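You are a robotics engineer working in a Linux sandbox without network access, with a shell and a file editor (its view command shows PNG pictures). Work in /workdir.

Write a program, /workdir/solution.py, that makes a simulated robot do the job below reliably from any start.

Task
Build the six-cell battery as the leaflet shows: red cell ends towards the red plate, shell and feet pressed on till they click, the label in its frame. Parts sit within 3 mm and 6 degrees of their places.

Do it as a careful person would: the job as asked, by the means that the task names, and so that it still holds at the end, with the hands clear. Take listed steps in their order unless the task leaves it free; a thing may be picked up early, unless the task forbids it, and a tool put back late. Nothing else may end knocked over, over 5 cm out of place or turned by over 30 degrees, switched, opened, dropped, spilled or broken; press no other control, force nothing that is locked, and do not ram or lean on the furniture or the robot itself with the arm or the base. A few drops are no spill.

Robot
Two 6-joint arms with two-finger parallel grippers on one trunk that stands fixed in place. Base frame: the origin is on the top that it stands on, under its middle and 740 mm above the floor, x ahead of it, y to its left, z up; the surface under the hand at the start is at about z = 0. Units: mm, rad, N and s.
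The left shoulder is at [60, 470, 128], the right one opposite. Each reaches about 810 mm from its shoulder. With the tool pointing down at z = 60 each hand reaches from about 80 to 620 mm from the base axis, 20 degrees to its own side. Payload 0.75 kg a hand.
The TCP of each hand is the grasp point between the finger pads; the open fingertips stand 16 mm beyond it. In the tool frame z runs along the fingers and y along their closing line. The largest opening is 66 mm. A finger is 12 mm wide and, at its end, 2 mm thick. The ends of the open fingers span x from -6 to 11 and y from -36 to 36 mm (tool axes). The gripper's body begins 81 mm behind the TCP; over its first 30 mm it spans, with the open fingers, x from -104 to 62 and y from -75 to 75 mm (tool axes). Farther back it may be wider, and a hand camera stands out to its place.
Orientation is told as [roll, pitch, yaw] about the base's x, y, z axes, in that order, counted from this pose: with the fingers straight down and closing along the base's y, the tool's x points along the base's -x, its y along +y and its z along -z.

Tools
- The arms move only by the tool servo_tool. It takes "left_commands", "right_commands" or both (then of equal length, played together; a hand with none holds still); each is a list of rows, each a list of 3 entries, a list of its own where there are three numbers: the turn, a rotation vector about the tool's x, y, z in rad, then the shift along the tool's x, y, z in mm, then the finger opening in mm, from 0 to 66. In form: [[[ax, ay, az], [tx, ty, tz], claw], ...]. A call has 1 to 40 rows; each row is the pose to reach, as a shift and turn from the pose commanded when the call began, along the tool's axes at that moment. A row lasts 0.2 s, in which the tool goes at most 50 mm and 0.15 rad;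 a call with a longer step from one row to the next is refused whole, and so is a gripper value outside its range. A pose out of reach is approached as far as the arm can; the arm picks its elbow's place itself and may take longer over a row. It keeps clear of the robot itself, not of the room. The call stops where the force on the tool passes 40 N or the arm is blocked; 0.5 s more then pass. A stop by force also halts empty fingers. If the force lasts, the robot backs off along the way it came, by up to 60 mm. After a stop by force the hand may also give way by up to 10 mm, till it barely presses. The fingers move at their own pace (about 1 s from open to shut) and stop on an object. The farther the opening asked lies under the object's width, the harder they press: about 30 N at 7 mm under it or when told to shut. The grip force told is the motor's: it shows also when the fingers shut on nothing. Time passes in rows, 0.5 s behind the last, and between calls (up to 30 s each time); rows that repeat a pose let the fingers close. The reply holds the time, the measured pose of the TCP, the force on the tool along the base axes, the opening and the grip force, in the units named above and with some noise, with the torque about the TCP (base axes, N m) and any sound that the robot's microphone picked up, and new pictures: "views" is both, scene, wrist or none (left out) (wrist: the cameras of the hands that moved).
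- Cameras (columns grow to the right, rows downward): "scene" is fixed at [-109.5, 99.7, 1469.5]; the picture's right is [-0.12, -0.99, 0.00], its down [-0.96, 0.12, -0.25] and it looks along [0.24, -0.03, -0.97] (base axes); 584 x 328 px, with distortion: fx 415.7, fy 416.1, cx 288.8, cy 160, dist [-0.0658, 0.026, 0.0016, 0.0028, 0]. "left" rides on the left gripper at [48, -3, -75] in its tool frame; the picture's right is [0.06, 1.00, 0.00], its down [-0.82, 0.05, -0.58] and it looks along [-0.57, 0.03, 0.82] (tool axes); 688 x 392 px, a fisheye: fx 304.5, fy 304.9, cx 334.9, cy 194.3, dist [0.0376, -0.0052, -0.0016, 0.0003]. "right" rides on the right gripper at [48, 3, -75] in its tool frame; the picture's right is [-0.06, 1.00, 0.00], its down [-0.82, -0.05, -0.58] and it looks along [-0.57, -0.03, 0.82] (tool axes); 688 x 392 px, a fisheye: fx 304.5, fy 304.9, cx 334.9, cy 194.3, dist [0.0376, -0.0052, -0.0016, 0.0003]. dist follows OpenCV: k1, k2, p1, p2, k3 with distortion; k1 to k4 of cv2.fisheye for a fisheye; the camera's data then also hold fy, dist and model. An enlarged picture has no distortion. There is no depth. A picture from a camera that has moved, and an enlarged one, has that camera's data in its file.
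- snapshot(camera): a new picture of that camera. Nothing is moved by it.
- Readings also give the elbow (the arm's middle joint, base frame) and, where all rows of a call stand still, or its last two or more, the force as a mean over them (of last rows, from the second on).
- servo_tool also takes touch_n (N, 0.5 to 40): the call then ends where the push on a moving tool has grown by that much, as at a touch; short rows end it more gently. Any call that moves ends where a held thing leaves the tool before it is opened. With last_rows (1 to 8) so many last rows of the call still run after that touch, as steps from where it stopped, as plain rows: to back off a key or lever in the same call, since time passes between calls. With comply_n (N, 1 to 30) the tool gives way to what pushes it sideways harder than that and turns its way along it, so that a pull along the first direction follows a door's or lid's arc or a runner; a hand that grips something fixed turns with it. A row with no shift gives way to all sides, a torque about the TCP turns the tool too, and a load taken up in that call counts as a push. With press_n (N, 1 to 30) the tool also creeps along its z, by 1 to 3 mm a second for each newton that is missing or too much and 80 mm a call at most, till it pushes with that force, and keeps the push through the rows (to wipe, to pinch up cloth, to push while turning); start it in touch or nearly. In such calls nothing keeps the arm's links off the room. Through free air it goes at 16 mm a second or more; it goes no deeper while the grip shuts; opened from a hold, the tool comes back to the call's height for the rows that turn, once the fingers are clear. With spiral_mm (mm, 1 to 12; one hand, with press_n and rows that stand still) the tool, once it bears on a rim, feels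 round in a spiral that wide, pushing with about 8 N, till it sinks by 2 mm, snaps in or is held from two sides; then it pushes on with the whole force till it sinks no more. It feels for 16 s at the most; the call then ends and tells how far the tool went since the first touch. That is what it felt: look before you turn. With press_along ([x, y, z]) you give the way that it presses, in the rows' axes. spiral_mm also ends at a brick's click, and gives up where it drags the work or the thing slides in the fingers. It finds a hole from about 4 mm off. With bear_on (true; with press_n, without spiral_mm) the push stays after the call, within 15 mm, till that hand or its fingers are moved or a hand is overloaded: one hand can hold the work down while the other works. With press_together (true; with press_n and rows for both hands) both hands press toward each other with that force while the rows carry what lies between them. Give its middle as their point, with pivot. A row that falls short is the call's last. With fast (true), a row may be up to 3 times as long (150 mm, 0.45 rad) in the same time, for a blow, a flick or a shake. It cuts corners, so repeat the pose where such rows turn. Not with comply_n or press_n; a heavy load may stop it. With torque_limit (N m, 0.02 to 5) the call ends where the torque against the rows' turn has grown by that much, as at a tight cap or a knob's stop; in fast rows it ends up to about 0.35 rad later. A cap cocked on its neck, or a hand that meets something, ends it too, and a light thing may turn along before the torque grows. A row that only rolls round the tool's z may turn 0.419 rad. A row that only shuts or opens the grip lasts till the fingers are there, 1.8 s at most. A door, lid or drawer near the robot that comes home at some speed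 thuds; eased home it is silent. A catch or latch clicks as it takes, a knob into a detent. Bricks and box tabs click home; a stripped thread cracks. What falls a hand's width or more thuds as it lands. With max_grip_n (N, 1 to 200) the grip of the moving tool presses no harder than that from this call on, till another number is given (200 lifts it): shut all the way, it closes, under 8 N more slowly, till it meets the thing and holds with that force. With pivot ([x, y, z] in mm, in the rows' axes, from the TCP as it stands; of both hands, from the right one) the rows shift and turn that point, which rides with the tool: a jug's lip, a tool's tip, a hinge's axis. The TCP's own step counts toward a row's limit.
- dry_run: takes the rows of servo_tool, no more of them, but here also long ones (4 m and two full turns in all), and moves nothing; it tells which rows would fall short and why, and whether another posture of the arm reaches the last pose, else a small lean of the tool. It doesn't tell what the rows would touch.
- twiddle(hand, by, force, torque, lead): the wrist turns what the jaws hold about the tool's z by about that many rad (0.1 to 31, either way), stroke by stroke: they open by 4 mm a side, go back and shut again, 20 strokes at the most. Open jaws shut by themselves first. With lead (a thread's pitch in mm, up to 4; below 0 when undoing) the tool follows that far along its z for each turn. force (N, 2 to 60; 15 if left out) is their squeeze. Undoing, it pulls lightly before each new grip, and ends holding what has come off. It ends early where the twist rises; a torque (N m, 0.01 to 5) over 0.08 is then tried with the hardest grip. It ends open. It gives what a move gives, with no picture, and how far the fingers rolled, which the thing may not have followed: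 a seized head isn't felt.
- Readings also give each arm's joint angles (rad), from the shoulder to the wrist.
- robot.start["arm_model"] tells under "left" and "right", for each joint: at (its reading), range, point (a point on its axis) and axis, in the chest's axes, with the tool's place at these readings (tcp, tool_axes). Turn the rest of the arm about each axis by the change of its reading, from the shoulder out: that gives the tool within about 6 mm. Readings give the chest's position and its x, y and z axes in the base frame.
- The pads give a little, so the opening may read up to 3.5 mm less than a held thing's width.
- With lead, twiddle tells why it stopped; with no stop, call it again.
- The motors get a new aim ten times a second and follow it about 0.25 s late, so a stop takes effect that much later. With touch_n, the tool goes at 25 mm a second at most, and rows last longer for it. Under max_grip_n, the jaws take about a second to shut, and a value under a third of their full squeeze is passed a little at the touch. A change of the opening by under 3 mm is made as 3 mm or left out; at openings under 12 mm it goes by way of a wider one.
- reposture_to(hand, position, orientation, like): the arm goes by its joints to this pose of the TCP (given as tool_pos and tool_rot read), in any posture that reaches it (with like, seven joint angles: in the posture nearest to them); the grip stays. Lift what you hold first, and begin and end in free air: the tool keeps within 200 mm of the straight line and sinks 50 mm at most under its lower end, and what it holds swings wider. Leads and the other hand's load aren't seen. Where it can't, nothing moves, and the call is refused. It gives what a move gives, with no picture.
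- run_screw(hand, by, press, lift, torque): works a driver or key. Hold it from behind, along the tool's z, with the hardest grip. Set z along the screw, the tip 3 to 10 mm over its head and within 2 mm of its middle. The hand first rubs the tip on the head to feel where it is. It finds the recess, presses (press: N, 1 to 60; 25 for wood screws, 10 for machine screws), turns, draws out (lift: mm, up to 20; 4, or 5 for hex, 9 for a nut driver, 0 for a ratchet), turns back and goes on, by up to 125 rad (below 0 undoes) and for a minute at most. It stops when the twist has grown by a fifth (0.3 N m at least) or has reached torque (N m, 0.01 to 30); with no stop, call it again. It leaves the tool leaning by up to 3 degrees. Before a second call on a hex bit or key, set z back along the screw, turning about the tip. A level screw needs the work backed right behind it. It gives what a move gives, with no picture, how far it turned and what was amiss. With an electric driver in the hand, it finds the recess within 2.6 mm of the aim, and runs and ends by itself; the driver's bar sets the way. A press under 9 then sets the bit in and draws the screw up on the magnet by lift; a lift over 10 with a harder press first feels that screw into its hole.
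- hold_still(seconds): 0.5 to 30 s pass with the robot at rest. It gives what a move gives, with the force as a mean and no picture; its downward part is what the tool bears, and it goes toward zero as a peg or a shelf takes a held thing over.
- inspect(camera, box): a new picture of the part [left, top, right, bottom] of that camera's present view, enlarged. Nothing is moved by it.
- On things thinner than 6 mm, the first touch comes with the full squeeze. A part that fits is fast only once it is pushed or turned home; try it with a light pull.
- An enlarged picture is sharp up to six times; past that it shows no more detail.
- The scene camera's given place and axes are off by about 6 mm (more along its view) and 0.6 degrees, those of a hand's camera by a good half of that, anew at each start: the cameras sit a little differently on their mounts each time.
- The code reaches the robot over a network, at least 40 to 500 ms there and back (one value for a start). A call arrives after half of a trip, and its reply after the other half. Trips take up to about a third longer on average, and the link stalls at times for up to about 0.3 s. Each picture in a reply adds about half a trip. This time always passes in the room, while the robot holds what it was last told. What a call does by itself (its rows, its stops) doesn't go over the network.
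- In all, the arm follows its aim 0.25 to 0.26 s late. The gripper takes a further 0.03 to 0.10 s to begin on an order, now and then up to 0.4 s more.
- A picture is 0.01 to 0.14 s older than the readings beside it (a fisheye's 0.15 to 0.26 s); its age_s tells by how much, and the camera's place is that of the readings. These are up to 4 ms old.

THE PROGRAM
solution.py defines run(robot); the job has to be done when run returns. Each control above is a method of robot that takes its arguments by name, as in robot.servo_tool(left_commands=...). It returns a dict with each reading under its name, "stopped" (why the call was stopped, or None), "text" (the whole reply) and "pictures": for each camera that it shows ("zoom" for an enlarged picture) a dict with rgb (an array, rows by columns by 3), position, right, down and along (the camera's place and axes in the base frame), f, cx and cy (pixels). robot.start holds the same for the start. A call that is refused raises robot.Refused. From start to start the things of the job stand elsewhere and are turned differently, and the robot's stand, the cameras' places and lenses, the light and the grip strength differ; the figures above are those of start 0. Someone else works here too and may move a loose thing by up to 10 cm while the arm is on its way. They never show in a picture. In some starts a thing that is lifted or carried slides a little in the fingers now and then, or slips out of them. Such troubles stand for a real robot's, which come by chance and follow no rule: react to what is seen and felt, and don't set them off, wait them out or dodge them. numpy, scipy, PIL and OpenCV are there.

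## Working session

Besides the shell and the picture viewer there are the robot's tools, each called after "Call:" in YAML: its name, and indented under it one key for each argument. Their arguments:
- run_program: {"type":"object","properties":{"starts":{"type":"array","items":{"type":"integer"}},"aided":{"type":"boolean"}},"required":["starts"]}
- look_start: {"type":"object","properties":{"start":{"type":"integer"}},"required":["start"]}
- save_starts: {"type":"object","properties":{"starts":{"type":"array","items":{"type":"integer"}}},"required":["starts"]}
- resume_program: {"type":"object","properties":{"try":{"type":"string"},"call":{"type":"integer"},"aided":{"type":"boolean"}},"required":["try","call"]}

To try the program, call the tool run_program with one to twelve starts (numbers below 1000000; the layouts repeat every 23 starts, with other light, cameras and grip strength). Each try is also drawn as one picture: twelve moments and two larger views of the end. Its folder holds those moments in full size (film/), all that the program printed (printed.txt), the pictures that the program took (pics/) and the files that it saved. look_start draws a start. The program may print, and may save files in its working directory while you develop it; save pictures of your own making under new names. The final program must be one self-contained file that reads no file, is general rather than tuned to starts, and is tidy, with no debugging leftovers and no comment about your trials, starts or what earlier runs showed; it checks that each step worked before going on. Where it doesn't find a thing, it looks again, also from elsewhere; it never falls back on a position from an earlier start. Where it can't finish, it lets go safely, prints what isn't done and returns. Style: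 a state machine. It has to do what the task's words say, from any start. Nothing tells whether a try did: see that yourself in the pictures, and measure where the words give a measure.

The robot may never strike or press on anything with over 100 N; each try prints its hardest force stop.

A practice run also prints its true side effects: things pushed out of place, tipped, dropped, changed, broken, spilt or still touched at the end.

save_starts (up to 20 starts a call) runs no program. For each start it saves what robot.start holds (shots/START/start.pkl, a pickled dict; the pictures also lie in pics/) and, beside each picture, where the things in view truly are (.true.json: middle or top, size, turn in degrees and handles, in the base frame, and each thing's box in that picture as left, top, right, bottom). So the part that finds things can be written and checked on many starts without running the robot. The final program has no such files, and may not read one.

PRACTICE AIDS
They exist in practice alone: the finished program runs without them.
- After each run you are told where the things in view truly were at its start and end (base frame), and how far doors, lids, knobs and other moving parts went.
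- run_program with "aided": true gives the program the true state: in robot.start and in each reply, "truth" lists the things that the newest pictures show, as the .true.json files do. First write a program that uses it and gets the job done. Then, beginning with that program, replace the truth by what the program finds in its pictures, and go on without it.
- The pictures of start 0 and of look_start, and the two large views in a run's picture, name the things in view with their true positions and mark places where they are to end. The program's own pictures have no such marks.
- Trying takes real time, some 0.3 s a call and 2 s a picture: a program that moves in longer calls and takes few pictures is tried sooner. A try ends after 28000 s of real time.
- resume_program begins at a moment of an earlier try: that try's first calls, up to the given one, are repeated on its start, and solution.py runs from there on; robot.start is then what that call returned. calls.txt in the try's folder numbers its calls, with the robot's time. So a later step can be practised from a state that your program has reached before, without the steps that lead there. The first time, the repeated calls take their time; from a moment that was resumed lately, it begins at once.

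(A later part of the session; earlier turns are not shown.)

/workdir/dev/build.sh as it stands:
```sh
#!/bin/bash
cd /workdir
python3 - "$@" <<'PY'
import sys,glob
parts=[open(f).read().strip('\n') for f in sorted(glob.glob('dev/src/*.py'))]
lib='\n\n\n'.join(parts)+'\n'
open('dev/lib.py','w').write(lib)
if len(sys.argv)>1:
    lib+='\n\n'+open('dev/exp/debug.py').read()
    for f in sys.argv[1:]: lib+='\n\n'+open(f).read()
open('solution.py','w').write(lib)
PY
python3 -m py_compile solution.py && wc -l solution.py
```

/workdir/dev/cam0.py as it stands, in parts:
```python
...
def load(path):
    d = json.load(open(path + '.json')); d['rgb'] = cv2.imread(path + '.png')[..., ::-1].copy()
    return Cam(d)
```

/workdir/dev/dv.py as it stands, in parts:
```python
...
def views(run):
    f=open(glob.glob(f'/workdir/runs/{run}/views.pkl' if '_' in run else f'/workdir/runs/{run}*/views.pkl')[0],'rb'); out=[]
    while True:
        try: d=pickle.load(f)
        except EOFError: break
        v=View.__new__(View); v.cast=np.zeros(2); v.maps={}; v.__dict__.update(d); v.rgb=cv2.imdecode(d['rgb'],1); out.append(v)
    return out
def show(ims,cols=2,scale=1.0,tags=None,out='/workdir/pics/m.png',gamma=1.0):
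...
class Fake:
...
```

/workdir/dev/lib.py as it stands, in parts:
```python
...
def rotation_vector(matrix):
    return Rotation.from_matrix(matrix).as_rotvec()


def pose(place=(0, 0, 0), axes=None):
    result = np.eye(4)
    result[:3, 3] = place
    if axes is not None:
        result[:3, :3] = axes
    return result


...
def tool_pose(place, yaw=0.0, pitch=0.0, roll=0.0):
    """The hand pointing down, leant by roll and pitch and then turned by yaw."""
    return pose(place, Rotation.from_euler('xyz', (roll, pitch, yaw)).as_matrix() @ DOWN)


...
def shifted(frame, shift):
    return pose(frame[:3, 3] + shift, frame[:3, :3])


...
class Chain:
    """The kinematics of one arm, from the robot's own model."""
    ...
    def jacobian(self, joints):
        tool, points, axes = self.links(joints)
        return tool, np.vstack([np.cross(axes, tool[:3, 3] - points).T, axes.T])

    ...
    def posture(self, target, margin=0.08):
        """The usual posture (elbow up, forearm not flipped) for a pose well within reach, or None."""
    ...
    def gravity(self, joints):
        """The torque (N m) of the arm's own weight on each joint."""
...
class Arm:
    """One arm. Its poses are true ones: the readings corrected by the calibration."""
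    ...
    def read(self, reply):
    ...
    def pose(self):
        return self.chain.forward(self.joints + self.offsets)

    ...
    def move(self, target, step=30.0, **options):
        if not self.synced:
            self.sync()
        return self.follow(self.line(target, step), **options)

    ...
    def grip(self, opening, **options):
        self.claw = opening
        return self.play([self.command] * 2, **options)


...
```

View /workdir/pics/m.png

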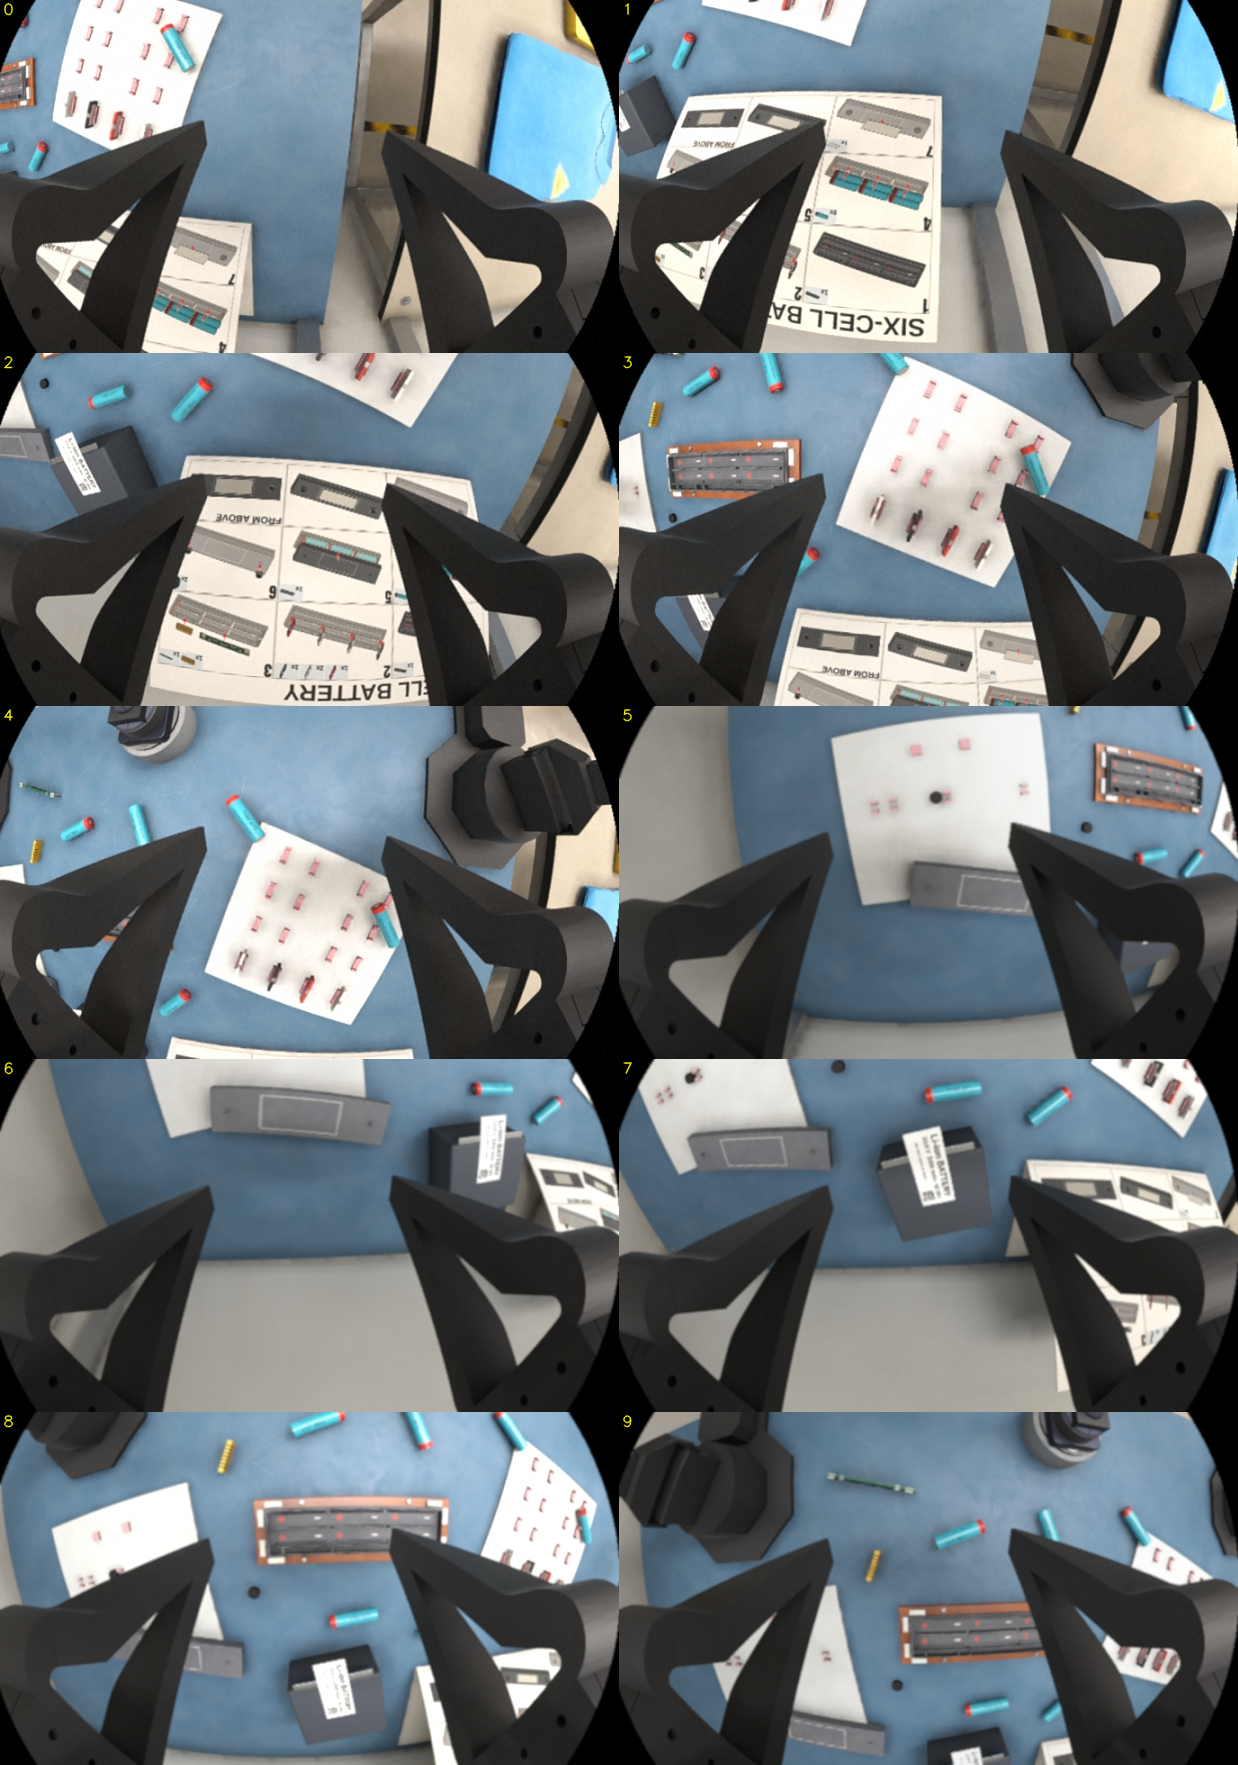

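```bash
cd /workdir; cat > dev/exp/e3.py <<'EOF'
def run(robot):
    L, R = Arm(robot, 'left'), Arm(robot, 'right')
    R.move(tool_pose((280, -400, 230)))
    rng = np.random.default_rng(1)
    log = []
    for k in range(8):
        T = tool_pose((275 + rng.uniform(-20, 20), rng.uniform(-30, 150), 70), rng.choice([0, -1.57]), 0)
        L.move(shifted(T, (0, 0, 50)))
        L.move(T, step=10)
        out = []
        for i in range(6):
            e = (L.pose - T)[:3, 3]
            log.append((k, i, L.joints.copy(), L.command.copy(), L.chain.posture(T)))
            out.append('%5.1f %5.1f %5.1f %3.0f' % (*e, 1000 * np.linalg.norm(rotation_vector(L.pose[:3, :3] @ T[:3, :3].T))))
            L.move(T)
        print(' | '.join(out))
    _pickle.dump(log, open('log.pkl', 'wb'))
EOF
dev/build.sh dev/exp/e3.py
```

```text
957 solution.py
```

Call:
run_program:
  starts: [0,1,2]
  aided: true

```text
start 0: the program ran to its end; ended at 96 s after 67 calls; force stops 0; side effects: none; picture: runs/015_start0/film.png
truly, at the start (base frame, mm): round cell middle [141.0, -19.0, 9.0], turned 21.0 degrees; round cell middle [407.0, 22.0, 9.0], turned 133.0 degrees; round cell middle [251.0, 324.0, 17.0], turned -148.0 degrees; round cell middle [125.0, 132.0, 13.0], turned -140.0 degrees; round cell middle [393.0, -103.0, 9.0], turned -81.0 degrees; round cell middle [142.0, -144.0, 9.0], turned 109.0 degrees; black contact plate middle [335.0, 178.0, 15.0], turned -110.0 degrees; white contact plate middle [369.0, 273.0, 15.0], turned -110.0 degrees; white contact plate middle [319.0, 131.0, 15.0], turned -110.0 degrees; red contact plate middle [352.0, 226.0, 15.0], turned -110.0 degrees; green protection board middle [72.0, -256.0, 9.0], turned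 -105.0 degrees; yellow connector middle [178.0, -255.0, 9.0], turned 159.0 degrees; rating label middle [463.0, -133.0, 75.0], turned -79.0 degrees; upper shell middle [441.0, -372.0, 16.0], turned 82.0 degrees; rubber foot middle [317.0, -449.0, 10.0], turned 34.0 degrees; rubber foot middle [354.0, -235.0, 4.0], turned 129.0 degrees
truly, at the end (base frame, mm): round cell middle [141.0, -19.0, 9.0], turned 21.0 degrees; round cell middle [407.0, 22.0, 9.0], turned 133.0 degrees; round cell middle [251.0, 324.0, 17.0], turned -148.0 degrees; round cell middle [125.0, 132.0, 13.0], turned -140.0 degrees; round cell middle [393.0, -103.0, 9.0], turned -81.0 degrees; round cell middle [142.0, -144.0, 9.0], turned 109.0 degrees; black contact plate middle [335.0, 178.0, 15.0], turned -110.0 degrees; white contact plate middle [369.0, 273.0, 15.0], turned -110.0 degrees; white contact plate middle [319.0, 131.0, 15.0], turned -110.0 degrees; red contact plate middle [352.0, 226.0, 15.0], turned -110.0 degrees; green protection board middle [72.0, -256.0, 9.0], turned -105.0 degrees; yellow connector middle [178.0, -255.0, 9.0], turned 159.0 degrees; rating label middle [463.0, -133.0, 75.0], turned -79.0 degrees; upper shell middle [441.0, -372.0, 16.0], turned 82.0 degrees; rubber foot middle [317.0, -449.0, 10.0], turned 34.0 degrees; rubber foot middle [354.0, -235.0, 4.0], turned 129.0 degrees
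  1.3  -0.9   0.5   5 |   0.2  -0.2   0.0   1 |   0.2  -0.2   0.0   3 |   0.2  -0.2   0.0   3 |   0.2  -0.3   0.0   3 |  -0.5   0.5   0.2   4
  0.1  -0.5   1.9   6 |   0.2  -0.5  -0.9   1 |   0.0  -0.3  -1.9   1 |   0.6  -0.4   1.5   4 |   0.1   1.4   0.0   3 |   0.8  -0.1   0.5   5
  0.6  -0.4   0.2   1 |   0.9  -0.3  -0.3   3 |   0.8  -0.3  -0.2   3 |   0.7  -0.3  -0.2   3 |  -0.0   0.1   0.0   2 |   0.5  -0.7  -0.1   2
  0.5   0.1  -1.1   2 |  -0.3  -0.3   0.9   4 |   0.2   0.3   0.2   2 |   0.5  -0.2   0.7   5 |   0.3   0.1   0.6   3 |  -0.3  -0.4   0.9   4
  0.4   1.0  -0.9   7 |  -0.4   0.3  -0.6   3 |   0.7  -1.1   1.3   5 |  -0.3   0.8  -0.7   1 |   0.4   0.2   1.6   3 |  -0.5  -0.7   1.7   3
 -0.2  -0.9  -2.0   2 |  -0.6   0.6   0.9   2 |  -0.1  -0.2   2.8   2 |  -0.3  -0.6  -0.7   2 |  -0.3  -0.7  -1.7   1 |   0.2   0.4  -1.5   3
  0.5  -0.9   0.5   1 |   0.7  -0.2  -0.9   3 |   0.2   0.1  -0.5   2 |  -0.1   0.2  -0.8   1 |   0.0   0.1  -0.6   2 |   0.3  -0.2  -0.4   3
 -0.2   0.5  -0.4   1 |  -0.5   0.6   0.1   1 |   0.0  -0.4   0.4   4 |   0.4   0.5   0.9   3 |   0.1   0.4  -0.4   2 |   0.0   0.2  -0.2   2

start 1: the program ran to its end; ended at 105 s after 67 calls; force stops 0; side effects: none; picture: runs/015_start1/film.png
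truly, at the start (base frame, mm): round cell middle [172.0, 233.0, 13.0], turned -17.0 degrees; round cell middle [332.0, 72.0, 15.0], turned -22.0 degrees; round cell middle [374.0, 398.0, 9.0], turned 14.0 degrees; round cell middle [114.0, -134.0, 9.0], turned 109.0 degrees; round cell middle [240.0, 370.0, 9.0], turned -80.0 degrees; round cell middle [13.0, 117.0, 9.0], turned 143.0 degrees; black contact plate middle [377.0, 165.0, 15.0], turned -90.0 degrees; white contact plate middle [377.0, 265.0, 15.0], turned -90.0 degrees; white contact plate middle [377.0, 115.0, 15.0], turned -90.0 degrees; red contact plate middle [377.0, 215.0, 15.0], turned -90.0 degrees; green protection board middle [285.0, -573.0, 15.0], turned -88.0 degrees; yellow connector middle [235.0, -453.0, 12.0], turned -29.0 degrees; rating label middle [357.0, -39.0, 75.0], turned -90.0 degrees; upper shell middle [550.0, -291.0, 10.0], turned -56.0 degrees; rubber foot middle [206.0, -103.0, 4.0], turned -110.0 degrees; rubber foot middle [449.0, -148.0, 4.0], turned -127.0 degrees
truly, at the end (base frame, mm): round cell middle [172.0, 233.0, 13.0], turned -17.0 degrees; round cell middle [332.0, 72.0, 15.0], turned -22.0 degrees; round cell middle [374.0, 398.0, 9.0], turned 14.0 degrees; round cell middle [114.0, -134.0, 9.0], turned 109.0 degrees; round cell middle [240.0, 370.0, 9.0], turned -80.0 degrees; round cell middle [13.0, 117.0, 9.0], turned 143.0 degrees; black contact plate middle [377.0, 165.0, 15.0], turned -90.0 degrees; white contact plate middle [377.0, 265.0, 15.0], turned -90.0 degrees; white contact plate middle [377.0, 115.0, 15.0], turned -90.0 degrees; red contact plate middle [377.0, 215.0, 15.0], turned -90.0 degrees; green protection board middle [285.0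, -573.0, 15.0], turned -88.0 degrees; yellow connector middle [235.0, -453.0, 12.0], turned -29.0 degrees; rating label middle [357.0, -39.0, 75.0], turned -90.0 degrees; upper shell middle [550.0, -291.0, 10.0], turned -56.0 degrees; rubber foot middle [206.0, -103.0, 4.0], turned -110.0 degrees; lower shell middle [275.0, -100.0, 15.0], turned -90.0 degrees
 -0.1  -0.8   0.8   2 |  -0.2  -0.5   0.6   2 |  -0.4  -0.4   0.5   2 |  -0.5   0.1   0.3   4 |  -0.5   0.2   0.2   2 |   0.1  -0.3   0.1   3
 -0.8   1.0  -0.0   4 |  -0.6   0.6   0.5   4 |  -0.6   0.4   0.6   4 |  -0.6   0.3   0.8   5 |  -0.5   0.1   0.4   2 |  -0.5  -0.1   0.5   2
 -0.8  -0.7  -0.9   5 |   0.4   0.5  -0.3   2 |  -1.4  -0.8  -0.2   2 |   0.3   0.8   0.2   1 |  -0.0   0.3  -0.1   3 |  -0.2   0.0   0.7   3
  0.0   1.2  -1.0   4 |  -0.3   1.4  -0.5   5 |   0.4  -0.8   1.2   6 |  -0.3   1.4  -0.4   5 |   0.1  -0.1  -1.3   1 |   0.1  -0.3   0.5   1
 -0.2  -0.6   0.4   5 |  -0.1   0.7   0.7   5 |  -0.0  -0.4  -0.2   2 |   0.2  -0.3  -0.1   4 |   0.1  -0.5   0.1   4 |   0.2  -0.6   0.3   4
 -1.0  -1.2  -0.6   4 |  -0.4  -0.4  -0.9   2 |  -1.0  -0.5   0.5   4 |  -0.0  -0.2   0.8   4 |   0.3   0.8   0.4   4 |  -0.1  -0.1  -0.4   4
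 -0.5  -0.4  -0.0   7 |  -0.9  -0.1   0.8   2 |  -0.3  -1.1   1.0   4 |  -0.4   0.4  -1.0   4 |  -0.1   0.2  -0.4   2 |  -0.0  -0.4   2.0   2
 -0.1  -0.4  -0.4   2 |  -0.5   0.8  -0.5   5 |  -0.4   0.7  -0.4   5 |  -0.3   0.6  -0.1   3 |   0.5  -0.3   0.1   4 |   0.5  -0.2   0.1   3

start 2: the program ran to its end; ended at 99 s after 67 calls; force stops 0; side effects: none; picture: runs/015_start2/film.png
truly, at the start (base frame, mm): round cell middle [248.0, 187.0, 15.0], turned 170.0 degrees; round cell middle [276.0, 474.0, 9.0], turned -63.0 degrees; round cell middle [-8.0, 231.0, 9.0], turned -133.0 degrees; round cell middle [319.0, 449.0, 12.0], turned -119.0 degrees; round cell middle [368.0, 75.0, 9.0], turned 67.0 degrees; round cell middle [38.0, 162.0, 9.0], turned -16.0 degrees; black contact plate middle [373.0, 270.0, 15.0], turned -94.0 degrees; white contact plate middle [381.0, 369.0, 15.0], turned -94.0 degrees; white contact plate middle [370.0, 220.0, 15.0], turned -94.0 degrees; red contact plate middle [377.0, 320.0, 15.0], turned -94.0 degrees; green protection board middle [128.0, 54.0, 9.0], turned -172.0 degrees; yellow connector middle [223.0, -284.0, 15.0], turned 65.0 degrees; rating label middle [435.0, -16.0, 75.0], turned -83.0 degrees; upper shell middle [491.0, -204.0, 14.0], turned 173.0 degrees; rubber foot middle [161.0, -242.0, 4.0], turned -47.0 degrees; rubber foot middle [388.0, -370.0, 10.0], turned -77.0 degrees
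truly, at the end (base frame, mm): round cell middle [248.0, 187.0, 15.0], turned 170.0 degrees; round cell middle [276.0, 474.0, 9.0], turned -63.0 degrees; round cell middle [-8.0, 231.0, 9.0], turned -133.0 degrees; round cell middle [319.0, 449.0, 12.0], turned -119.0 degrees; round cell middle [368.0, 75.0, 9.0], turned 67.0 degrees; round cell middle [38.0, 162.0, 9.0], turned -16.0 degrees; black contact plate middle [373.0, 270.0, 15.0], turned -94.0 degrees; white contact plate middle [381.0, 369.0, 15.0], turned -94.0 degrees; white contact plate middle [370.0, 220.0, 15.0], turned -94.0 degrees; red contact plate middle [377.0, 320.0, 15.0], turned -94.0 degrees; green protection board middle [128.0, 54.0, 9.0], turned -172.0 degrees; yellow connector middle [223.0, -284.0, 15.0], turned 65.0 degrees; rating label middle [435.0, -16.0, 75.0], turned -83.0 degrees; upper shell middle [491.0, -204.0, 14.0], turned 173.0 degrees; rubber foot middle [161.0, -242.0, 4.0], turned -47.0 degrees; rubber foot middle [388.0, -370.0, 10.0], turned -77.0 degrees
 -0.3   0.2   1.3   4 |  -0.4   0.1   1.2   2 |  -0.2   0.3   0.5   3 |  -0.1   0.4   0.2   2 |  -0.9   0.1  -0.1   3 |  -0.3   0.3  -0.4   5
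  0.4   0.5  -1.6   6 |  -0.2   0.1  -0.4   4 |  -0.1   0.1  -0.2   4 |  -0.1   0.5   0.5   3 |   0.1   0.5   0.6   5 |   0.1  -0.8   0.5   6
 -0.2   1.1  -0.5   6 |   0.3   0.1  -0.5   2 |  -0.1  -0.3  -0.4   5 |   0.1   0.7  -0.3   4 |   0.2   0.5  -0.1   4 |  -0.4   0.2  -0.1   4
  0.7   0.9  -0.9   4 |   0.5   0.3   0.1   3 |   0.2   0.6   0.5   2 |   0.1   0.3   0.6   3 |   0.2   0.1   0.8   1 |   0.5  -0.3   0.8   3
  0.1  -0.4  -0.4   2 |   0.1   0.1  -0.0   5 |  -0.4  -0.0   0.1   2 |  -0.2  -0.2   0.3   2 |  -0.2  -0.2   0.4   2 |  -0.2  -0.3   0.4   2
  0.7  -0.5   0.1   2 |   0.6  -0.0   0.1   1 |   0.3   0.4  -0.3   3 |   0.4  -0.0   0.4   6 |  -0.1  -1.3   0.7   4 |  -0.5   1.3  -2.1   5
  0.5  -0.2   0.3   3 |  -0.2  -0.7   0.1   2 |  -0.3  -0.6   0.1   2 |  -0.4  -0.3   0.2   3 |  -0.3  -0.2   0.3   3 |  -0.3  -0.1   0.2   3
 -0.0  -0.2  -0.0   1 |  -0.1  -1.0  -0.0   3 |  -0.3  -0.5   0.1   2 |  -0.3  -0.5   0.1   2 |  -0.5  -0.6   0.3   2 |  -0.4  -0.6   0.3   2
```

```bash
cd /workdir; cat > dev/exp/e4.py <<'EOF'
def run(robot):
    L, R = Arm(robot, 'left'), Arm(robot, 'right')
    R.move(tool_pose((280, -400, 230)))
    log = []
    def note(tag):
        r = L.read(robot.hold_still(seconds=0.5))
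        log.append((tag, L.joints.copy(), L.command.copy(), np.r_[r['left_contact_force'], r['left_torque']]))
    L.grip(0)
    for place in ((200, -20), (190, 120), (420, 130)):
        for z in (100, 60, 35):
            L.move(tool_pose((*place, z))); note('free')
        for z in (20, 14, 8, 2, -5, -15, -25):
            T = tool_pose((*place, z))
            r = L.move(T, step=5); note('press')
            print(z, (L.pose - T)[:3, 3] + [0, 0, z], log[-1][3], r['stopped'])
            if r['stopped']: break
        L.move(tool_pose((*place, 100))); note('free')
    print(r['text'])
    _pickle.dump((log, L.chain), open('log.pkl', 'wb')) if 0 else _pickle.dump(log, open('log.pkl', 'wb'))
EOF
dev/build.sh dev/exp/e4.py
```

```text
959 solution.py
```

Call:
run_program:
  starts: [0]
  aided: true

```text
start 0: the program ran to its end; ended at 86 s after 65 calls; force stops 3, the hardest at 53 N; side effects: none; picture: runs/016_start0/film.png
truly, at the start (base frame, mm): round cell middle [141.0, -19.0, 9.0], turned 21.0 degrees; round cell middle [407.0, 22.0, 9.0], turned 133.0 degrees; round cell middle [251.0, 324.0, 17.0], turned -148.0 degrees; round cell middle [125.0, 132.0, 13.0], turned -140.0 degrees; round cell middle [393.0, -103.0, 9.0], turned -81.0 degrees; round cell middle [142.0, -144.0, 9.0], turned 109.0 degrees; black contact plate middle [335.0, 178.0, 15.0], turned -110.0 degrees; white contact plate middle [369.0, 273.0, 15.0], turned -110.0 degrees; white contact plate middle [319.0, 131.0, 15.0], turned -110.0 degrees; red contact plate middle [352.0, 226.0, 15.0], turned -110.0 degrees; green protection board middle [72.0, -256.0, 9.0], turned -105.0 degrees; yellow connector middle [178.0, -255.0, 9.0], turned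 159.0 degrees; rating label middle [463.0, -133.0, 75.0], turned -79.0 degrees; upper shell middle [441.0, -372.0, 16.0], turned 82.0 degrees; rubber foot middle [317.0, -449.0, 10.0], turned 34.0 degrees; rubber foot middle [354.0, -235.0, 4.0], turned 129.0 degrees
truly, at the end (base frame, mm): round cell middle [141.0, -19.0, 9.0], turned 21.0 degrees; round cell middle [407.0, 22.0, 9.0], turned 133.0 degrees; round cell middle [251.0, 324.0, 17.0], turned -148.0 degrees; round cell middle [125.0, 132.0, 13.0], turned -140.0 degrees; round cell middle [393.0, -103.0, 9.0], turned -81.0 degrees; round cell middle [142.0, -144.0, 9.0], turned 109.0 degrees; black contact plate middle [335.0, 178.0, 15.0], turned -110.0 degrees; white contact plate middle [369.0, 273.0, 15.0], turned -110.0 degrees; white contact plate middle [319.0, 131.0, 15.0], turned -110.0 degrees; red contact plate middle [352.0, 226.0, 15.0], turned -110.0 degrees; green protection board middle [72.0, -256.0, 9.0], turned -105.0 degrees; yellow connector middle [178.0, -255.0, 9.0], turned 159.0 degrees; rating label middle [463.0, -133.0, 75.0], turned -79.0 degrees; upper shell middle [441.0, -372.0, 16.0], turned 82.0 degrees; rubber foot middle [317.0, -449.0, 10.0], turned 34.0 degrees; rubber foot middle [354.0, -235.0, 4.0], turned 129.0 degrees
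01] None
14 [ 0.39 -0.35 14.53] [ 1.4  -3.4  -0.2   0.08  0.05  0.  ] None
8 [ 0.49 -0.25 10.43] [-1.3   3.3   0.   -0.14  0.01  0.  ] None
2 [ 0.59 -0.55 10.33] [-0.5   4.   10.2   0.18  0.09  0.01] None
-5 [ 0.49 -0.55 10.33] [-2.2   8.6  17.5   0.27  0.13  0.02] None
-15 [ 0.49 -1.75 10.33] [ 1.    0.1  -0.3  -0.07 -0.01  0.03] stopped in row 7 (left hand): the force on the tool passed its limit at 47 N (the readings are from after the stop); the commanded pose is now the measured one
20 [ 0.59  0.85 18.73] [ 0.2  -1.3   0.5   0.02  0.02 -0.01] None
14 [-0.11  0.64 14.43] [ 0.7  -1.7   0.4   0.15  0.07  0.01] None
8 [-0.01  0.04 11.73] [-2.7   6.6   9.5   0.02  0.    0.03] None
2 [-0.11 -0.76 11.83] [-5.3  12.5  27.3   0.46  0.18  0.06] None
-5 [-0.31 -1.16 11.83] [ 0.6   0.6   2.3  -0.11 -0.02  0.  ] stopped in row 4 (left hand): the force on the tool passed its limit at 45 N (the readings are from after the stop); the commanded pose is now the measured one
20 [-0.42 -0.36 18.53] [-1.3   1.6  -0.3   0.05 -0.01  0.  ] None
14 [-0.02 -0.46 12.03] [ 1.7  -2.7   1.5   0.05  0.03 -0.04] None
8 [-0.02 -0.46 12.13] [-3.8   4.4   5.3  -0.07  0.01  0.  ] None
2 [-0.01 -0.46 12.13] [-7.4   6.2  12.7   0.04  0.07  0.01] None
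-5 [-0.12 -0.46 12.13] [-15.    13.    21.1    0.07   0.09  -0.01] None
-15 [-1.12 -0.86 12.43] [-2.3   2.6  -0.9  -0.12 -0.1   0.  ] stopped in row 6 (left hand): the force on the tool passed its limit at 53 N (the readings are from after the stop); the commanded pose is now the measured one
t: 81.0
left_tool_pos: [418.5, 129.3, 12.2]
left_tool_rot: [-0.012, -0.012, 0.002]
left_contact_force: [-2.3, 3.0, 1.0]
left_torque: [-0.13, -0.07, -0.01]
left_gripper_width: 0.0
left_grasp_force: 0.0
left_joint angles: [0.759, 0.607, 0.0, 1.407, 0.0, 1.11, 0.761]
left_elbow: [220.0, 318.1, 340.2]
right_tool_pos: [280.1, -400.8, 229.8]
right_tool_rot: [0.007, 0.0, -0.007]
right_contact_force: [-0.1, -0.1, 0.4]
right_torque: [-0.02, 0.03, -0.03]
right_gripper_width: 66.1
right_grasp_force: 0.0
right_joint angles: [0.298, -0.426, 0.0, 1.984, 0.007, 1.583, 0.305]
right_elbow: [-7.0, -491.1, 425.9]
left joints allow a turn about the tool's z of: [3.84, -2.269]
chest position: [-0.2, 0.1, 128.1]
chest axes: [[1.0, -0.0001, 0.0], [0.0001, 1.0, 0.0], [0.0, 0.0, 1.0]]
stops so far: 3, the hardest at 53 N
stopped in row 6 (left hand): the force on the tool passed its limit at 53 N (the readings are from after the stop); the commanded pose is now the measured one
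```

```bash
cd /workdir/dev; cat > t10.py <<'EOF'
from dv import *
log=pickle.load(open('/workdir/runs/016_start0/log.pkl','rb')); C=Chain(Fake(0).start,'left')
for tag,q,c,w in log:
    _,J=C.jacobian(q); J=J.copy(); J[:3]/=1000
    tau=-J.T@w
    print(tag,'dq',(c-q)*1000,'tau',tau,'g',C.gravity(q)[1:5],'F',w[:3])
EOF
python3 t10.py
```

```text
free dq [  4.22 -23.18   1.78  -0.06  -5.74   6.1 ] tau [-0.11 -0.12 -0.44 -0.01 -0.3  -0.02] g [9.57 4.53 0.07 0.02] F [-0.7  1.5 -0.2]
free dq [  0.98 -27.68   5.91   3.38  -0.59   1.32] tau [-0.03  0.95  1.42 -0.01  0.64 -0.02] g [9.65 4.43 0.08 0.03] F [ 1.  -3.8  1.6]
free dq [  0.59 -20.85  -0.83   2.03  -0.75   1.41] tau [ 0.14  0.19 -0.54 -0.02 -0.43 -0.04] g [9.66 4.34 0.07 0.03] F [-0.6  2.8  0.6]
press dq [  0.43 -18.    -2.93   2.32  -2.59   0.97] tau [ 0.33 -0.88 -1.77  0.09 -0.93 -0.01] g [9.68 4.28 0.07 0.02] F [-0.9  5.4 -0.9]
press dq [  0.86 -21.47  -1.07   0.94  -1.07   3.14] tau [0.21 0.22 1.   0.05 0.64 0.  ] g [9.71 4.25 0.07 0.02] F [ 1.4 -3.4 -0.2]
press dq [  1.1  -18.5    0.74   0.31  -5.5    4.35] tau [-0.17 -0.28 -0.98 -0.11 -0.57 -0.  ] g [9.72 4.23 0.07 0.02] F [-1.3  3.3  0. ]
press dq [  1.45  -8.4    5.09  -0.58 -16.72   2.51] tau [ 0.33  4.54  1.37  0.08 -0.98 -0.01] g [9.72 4.23 0.07 0.03] F [-0.5  4.  10.2]
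press dq [  0.39   8.34   3.67   1.86 -23.92  -3.54] tau [ 0.15  7.59  1.76 -0.   -2.03 -0.02] g [9.69 4.23 0.07 0.03] F [-2.2  8.6 17.5]
press dq [  1.41  29.11   5.24  -2.81 -34.14  -0.73] tau [ 0.54 -0.06  0.04  0.16  0.11 -0.03] g [9.68 4.24 0.07 0.04] F [ 1.   0.1 -0.3]
free dq [  0.67 -32.33  -5.26  -0.57   3.81  -0.43] tau [-0.63 -0.93 -1.04 -0.17 -0.33 -0.02] g [9.56 4.53 0.07 0.03] F [-1.9  2.  -2. ]
free dq [ -4.31 -21.85  -3.82   4.27   3.32  -5.27] tau [ 0.2  -0.23  0.35  0.14  0.49  0.02] g [6.52 4.21 0.07 0.03] F [ 1.1 -1.3 -1.2]
free dq [ -1.38 -16.7    1.47   3.73  -3.06  -2.49] tau [ 0.28  0.2   0.13  0.11 -0.06 -0.01] g [6.69 3.95 0.06 0.02] F [0.7 0.2 0.7]
free dq [  1.56 -10.01  -5.7   -0.35   1.44  -0.55] tau [-0.03  0.29  0.68  0.04  0.21  0.03] g [6.75 3.76 0.06 0.03] F [ 0.6 -1.6  0.7]
press dq [  2.3  -14.48  -1.6    1.91  -1.19   0.06] tau [-0.11  0.3   0.59 -0.05  0.23  0.01] g [6.84 3.63 0.06 0.02] F [ 0.2 -1.3  0.5]
press dq [ 1.15 -9.92 -2.64  2.37 -2.46 -0.54] tau [ 0.03  0.19  0.64 -0.01  0.2  -0.01] g [6.85 3.6  0.06 0.03] F [ 0.7 -1.7  0.4]
press dq [ -0.4   -3.88   2.24   1.77 -13.02  -0.87] tau [-0.05  2.7  -0.57 -0.05 -1.44 -0.03] g [6.88 3.58 0.06 0.03] F [-2.7  6.6  9.5]
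press dq [ -1.11  12.63   4.72   1.08 -24.5   -5.14] tau [-0.17  8.15  0.64 -0.14 -3.16 -0.06] g [6.87 3.58 0.06 0.03] F [-5.3 12.5 27.3]
press dq [ -0.68  32.12   7.29  -2.06 -38.79  -3.11] tau [ 0.29  0.93  0.51  0.1   0.05 -0.  ] g [6.85 3.58 0.05 0.04] F [0.6 0.6 2.3]
free dq [  0.57 -19.69  -7.59   0.78   2.71  -0.64] tau [ 0.1  -0.26 -0.95  0.01 -0.45 -0.05] g [6.52 4.22 0.07 0.03] F [-0.8  2.5 -0.7]
free dq [  0.81 -22.47   2.1    1.7   -7.39   0.79] tau [ 0.42 -1.06 -2.11  0.12 -1.18 -0.01] g [9.31 4.52 0.05 0.05] F [-4.   4.9 -1.9]
free dq [  0.19 -24.92   2.31   0.93  -4.05   2.49] tau [-0.2   0.01  0.24 -0.03  0.14  0.01] g [9.37 4.39 0.05 0.05] F [ 0.5 -1.   0. ]
free dq [ -0.29 -22.73   5.97   0.06  -7.08   1.61] tau [-0.1   0.28  0.48 -0.    0.18  0.01] g [9.42 4.3  0.05 0.06] F [ 0.9 -1.1  0.5]
press dq [ -1.15 -20.63  -0.62   1.54  -1.35  -3.03] tau [ 0.13 -0.4  -0.77  0.09 -0.44 -0.  ] g [9.43 4.23 0.05 0.06] F [-1.3  1.6 -0.3]
press dq [ -1.24 -22.01  -1.11  -0.04   1.98  -0.7 ] tau [-0.43  1.05  1.36 -0.11  0.56  0.04] g [9.45 4.2  0.05 0.06] F [ 1.7 -2.7  1.5]
press dq [ -1.14 -12.32   2.2    2.24  -8.78  -2.38] tau [ 0.29  2.   -0.4   0.05 -1.11 -0.  ] g [9.45 4.2  0.05 0.06] F [-3.8  4.4  5.3]
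press dq [ -1.11  -0.78   5.99  -0.27 -21.82   0.11] tau [-0.28  5.1   0.25 -0.13 -1.99 -0.01] g [9.44 4.2  0.05 0.06] F [-7.4  6.2 12.7]
press dq [ -1.2   17.4    2.42   1.75 -26.91  -4.3 ] tau [-0.44  8.05 -0.81 -0.16 -4.02  0.01] g [9.41 4.2  0.05 0.07] F [-15.   13.   21.1]
press dq [ -4.28  38.88   1.84   2.28 -47.26  -6.6 ] tau [ 0.15 -0.69 -1.22  0.04 -0.54 -0.  ] g [9.39 4.2  0.05 0.07] F [-2.3  2.6 -0.9]
free dq [ -0.95 -25.86 -15.5   -0.33   9.69  -2.59] tau [ 0.04 -0.46 -0.15  0.08  0.08  0.02] g [9.25 4.53 0.05 0.06] F [ 0.5 -0.3 -0.9]
```

```bash
cd /workdir/dev; python3 -c "
from dv import *
V=views('011')
I=[36,38,40,42,21,24,27,45,3]
show([V[i].rgb for i in I],3,0.62,I)
"
```

```text
(no output)
```

View /workdir/pics/m.png

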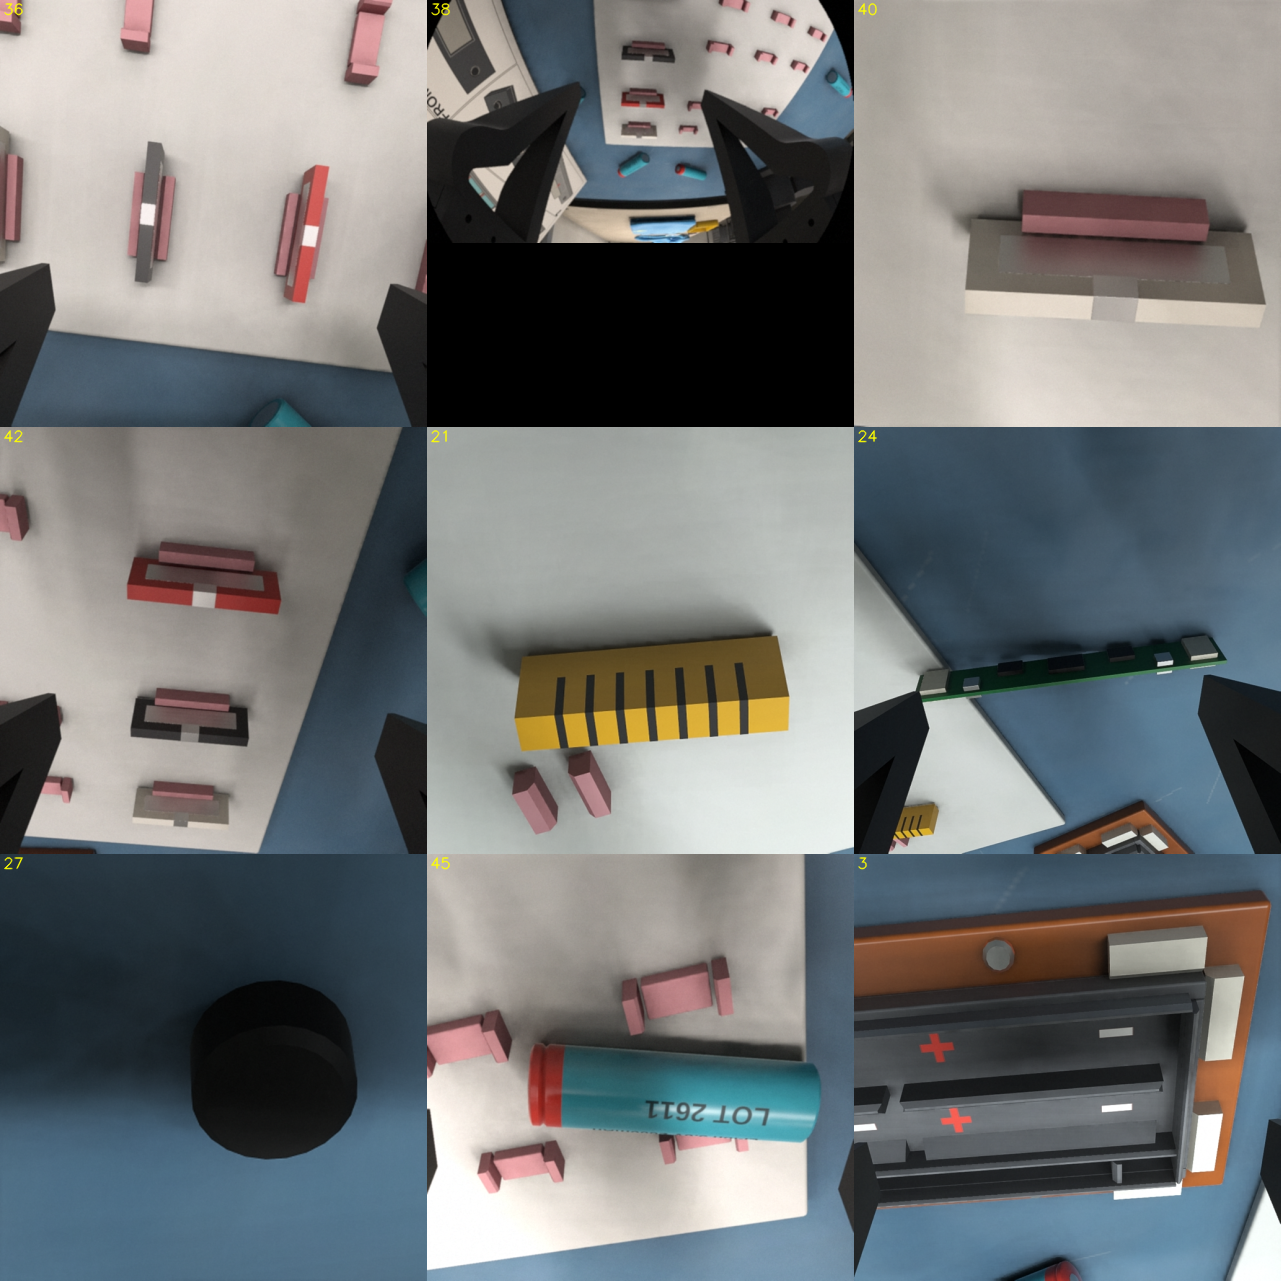

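```bash
cd /workdir/dev; cat > t11.py <<'EOF'
from dv import *
import json
names={}
ALL={}
for s in range(23):
    T={}
    for f in glob.glob(f'/workdir/shots/{s}/pics/*.true.json'):
        for t in json.load(open(f))['things']: T[t['name'],tuple(t['centre'])]=t
    ALL[s]=list(T.values())
    for t in T.values(): names.setdefault(t['name'],[]).append((s,t))
print({k:len(v) for k,v in names.items()})
pickle.dump(ALL,open('layouts.pkl','wb'))
for k,v in names.items():
    if not any(w in k for w in ('cell','plate','foot','board','connector','upper','label')) : print(k,[(s,t['centre'],t['size'],t['yaw']) for s,t in v][:23])
for k in ('rating label','upper shell','green protection board'):
    print(k,[(s,*map(int,t['centre']),int(t['yaw']),t['tilt']) for s,t in names[k]])
EOF
python3 t11.py
```

```text
{'round cell': 138, 'black contact plate': 23, 'white contact plate': 46, 'red contact plate': 23, 'green protection board': 23, 'yellow connector': 23, 'rating label': 23, 'upper shell': 23, 'rubber foot': 44, 'lower shell': 1, 'leaflet': 1}
lower shell [(5, [275.0, -100.0, 15.0], [224.0, 58.0, 14.0], -90.0)]
leaflet [(12, [587.0, 357.0, 133.0], [420.0, 193.0, 265.0], -90.0)]
rating label [(0, 463, -133, 75, -79, 0), (1, 357, -39, 75, -90, 0), (2, 435, -16, 75, -83, 0), (3, 413, -74, 75, -105, 0), (4, 413, 6, 75, -97, 0), (5, 467, -143, 75, -87, 0), (6, 375, -129, 75, -95, 0), (7, 374, 9, 75, -91, 0), (8, 396, -53, 75, -100, 0), (9, 464, -100, 75, -99, 0), (10, 363, 0, 75, -88, 0), (11, 474, 110, 75, -92, 0), (12, 410, -16, 75, -94, 0), (13, 477, 73, 75, -78, 0), (14, 429, -93, 75, -107, 0), (15, 370, -15, 75, -99, 0), (16, 467, 58, 75, -96, 0), (17, 364, -59, 75, -79, 0), (18, 363, -86, 75, -88, 0), (19, 453, -119, 75, -77, 0), (20, 433, 64, 75, -94, 0), (21, 391, -90,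 75, -96, 0), (22, 418, -111, 75, -90, 0)]
upper shell [(0, 441, -372, 16, 82, 5), (1, 550, -291, 10, -56, 0), (2, 491, -204, 14, 173, 4), (3, 410, -318, 16, -100, 0), (4, 471, -244, 16, -96, 0), (5, 438, -422, 16, 65, 0), (6, 453, -356, 16, 178, 0), (7, 498, -280, 16, 53, 0), (8, 373, -468, 16, 49, 0), (9, 460, -389, 15, 6, 2), (10, 479, -316, 16, -38, 3), (11, 362, -157, 16, -108, 0), (12, 312, -493, 15, 93, 3), (13, 450, -286, 15, -148, 3), (14, 449, -290, 15, 37, 3), (15, 395, -244, 16, 175, 0), (16, 513, -208, 15, -152, 2), (17, 404, -358, 15, 93, 5), (18, 456, -360, 16, -81, 0), (19, 466, -351, 16, -129, 0), (20, 312, -248, 16, -104, 0), (21, 393, -308, 16, 78, 0), (22, 548, -361, 14, -138, 3)]
green protection board [(0, 72, -256, 9, -105, 0), (1, 285, -573, 15, -88, 0), (2, 128, 54, 9, -172, 0), (3, 281, -526, 13, -126, 6), (4, 208, -288, 9, 78, 0), (5, 213, -330, 12, -31, 3), (6, 474, -472, 3, -104, 90), (7, 317, -173, 7, -32, 95), (8, 150, -117, 9, 174, 0), (9, 138, -241, 9, -179, 0), (10, 452, -127, 9, 43, 0), (11, 167, 98, 9, -99, 0), (12, 150, -65, 9, -18, 0), (13, 246, -235, 15, 179, 0), (14, 338, -591, 9, 150, 0), (15, 86, -234, 9, 177, 0), (16, 221, -203, 13, 8, 4), (17, 515, -177, 9, 5, 0), (18, 308, -545, 13, 133, 5), (19, 49, -162, 9, -22, 0), (20, 515, -115, 9, 27, 0), (21, 575, -209, 9, -167, 0), (22, 146, -179, 9, -170, 0)]
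```

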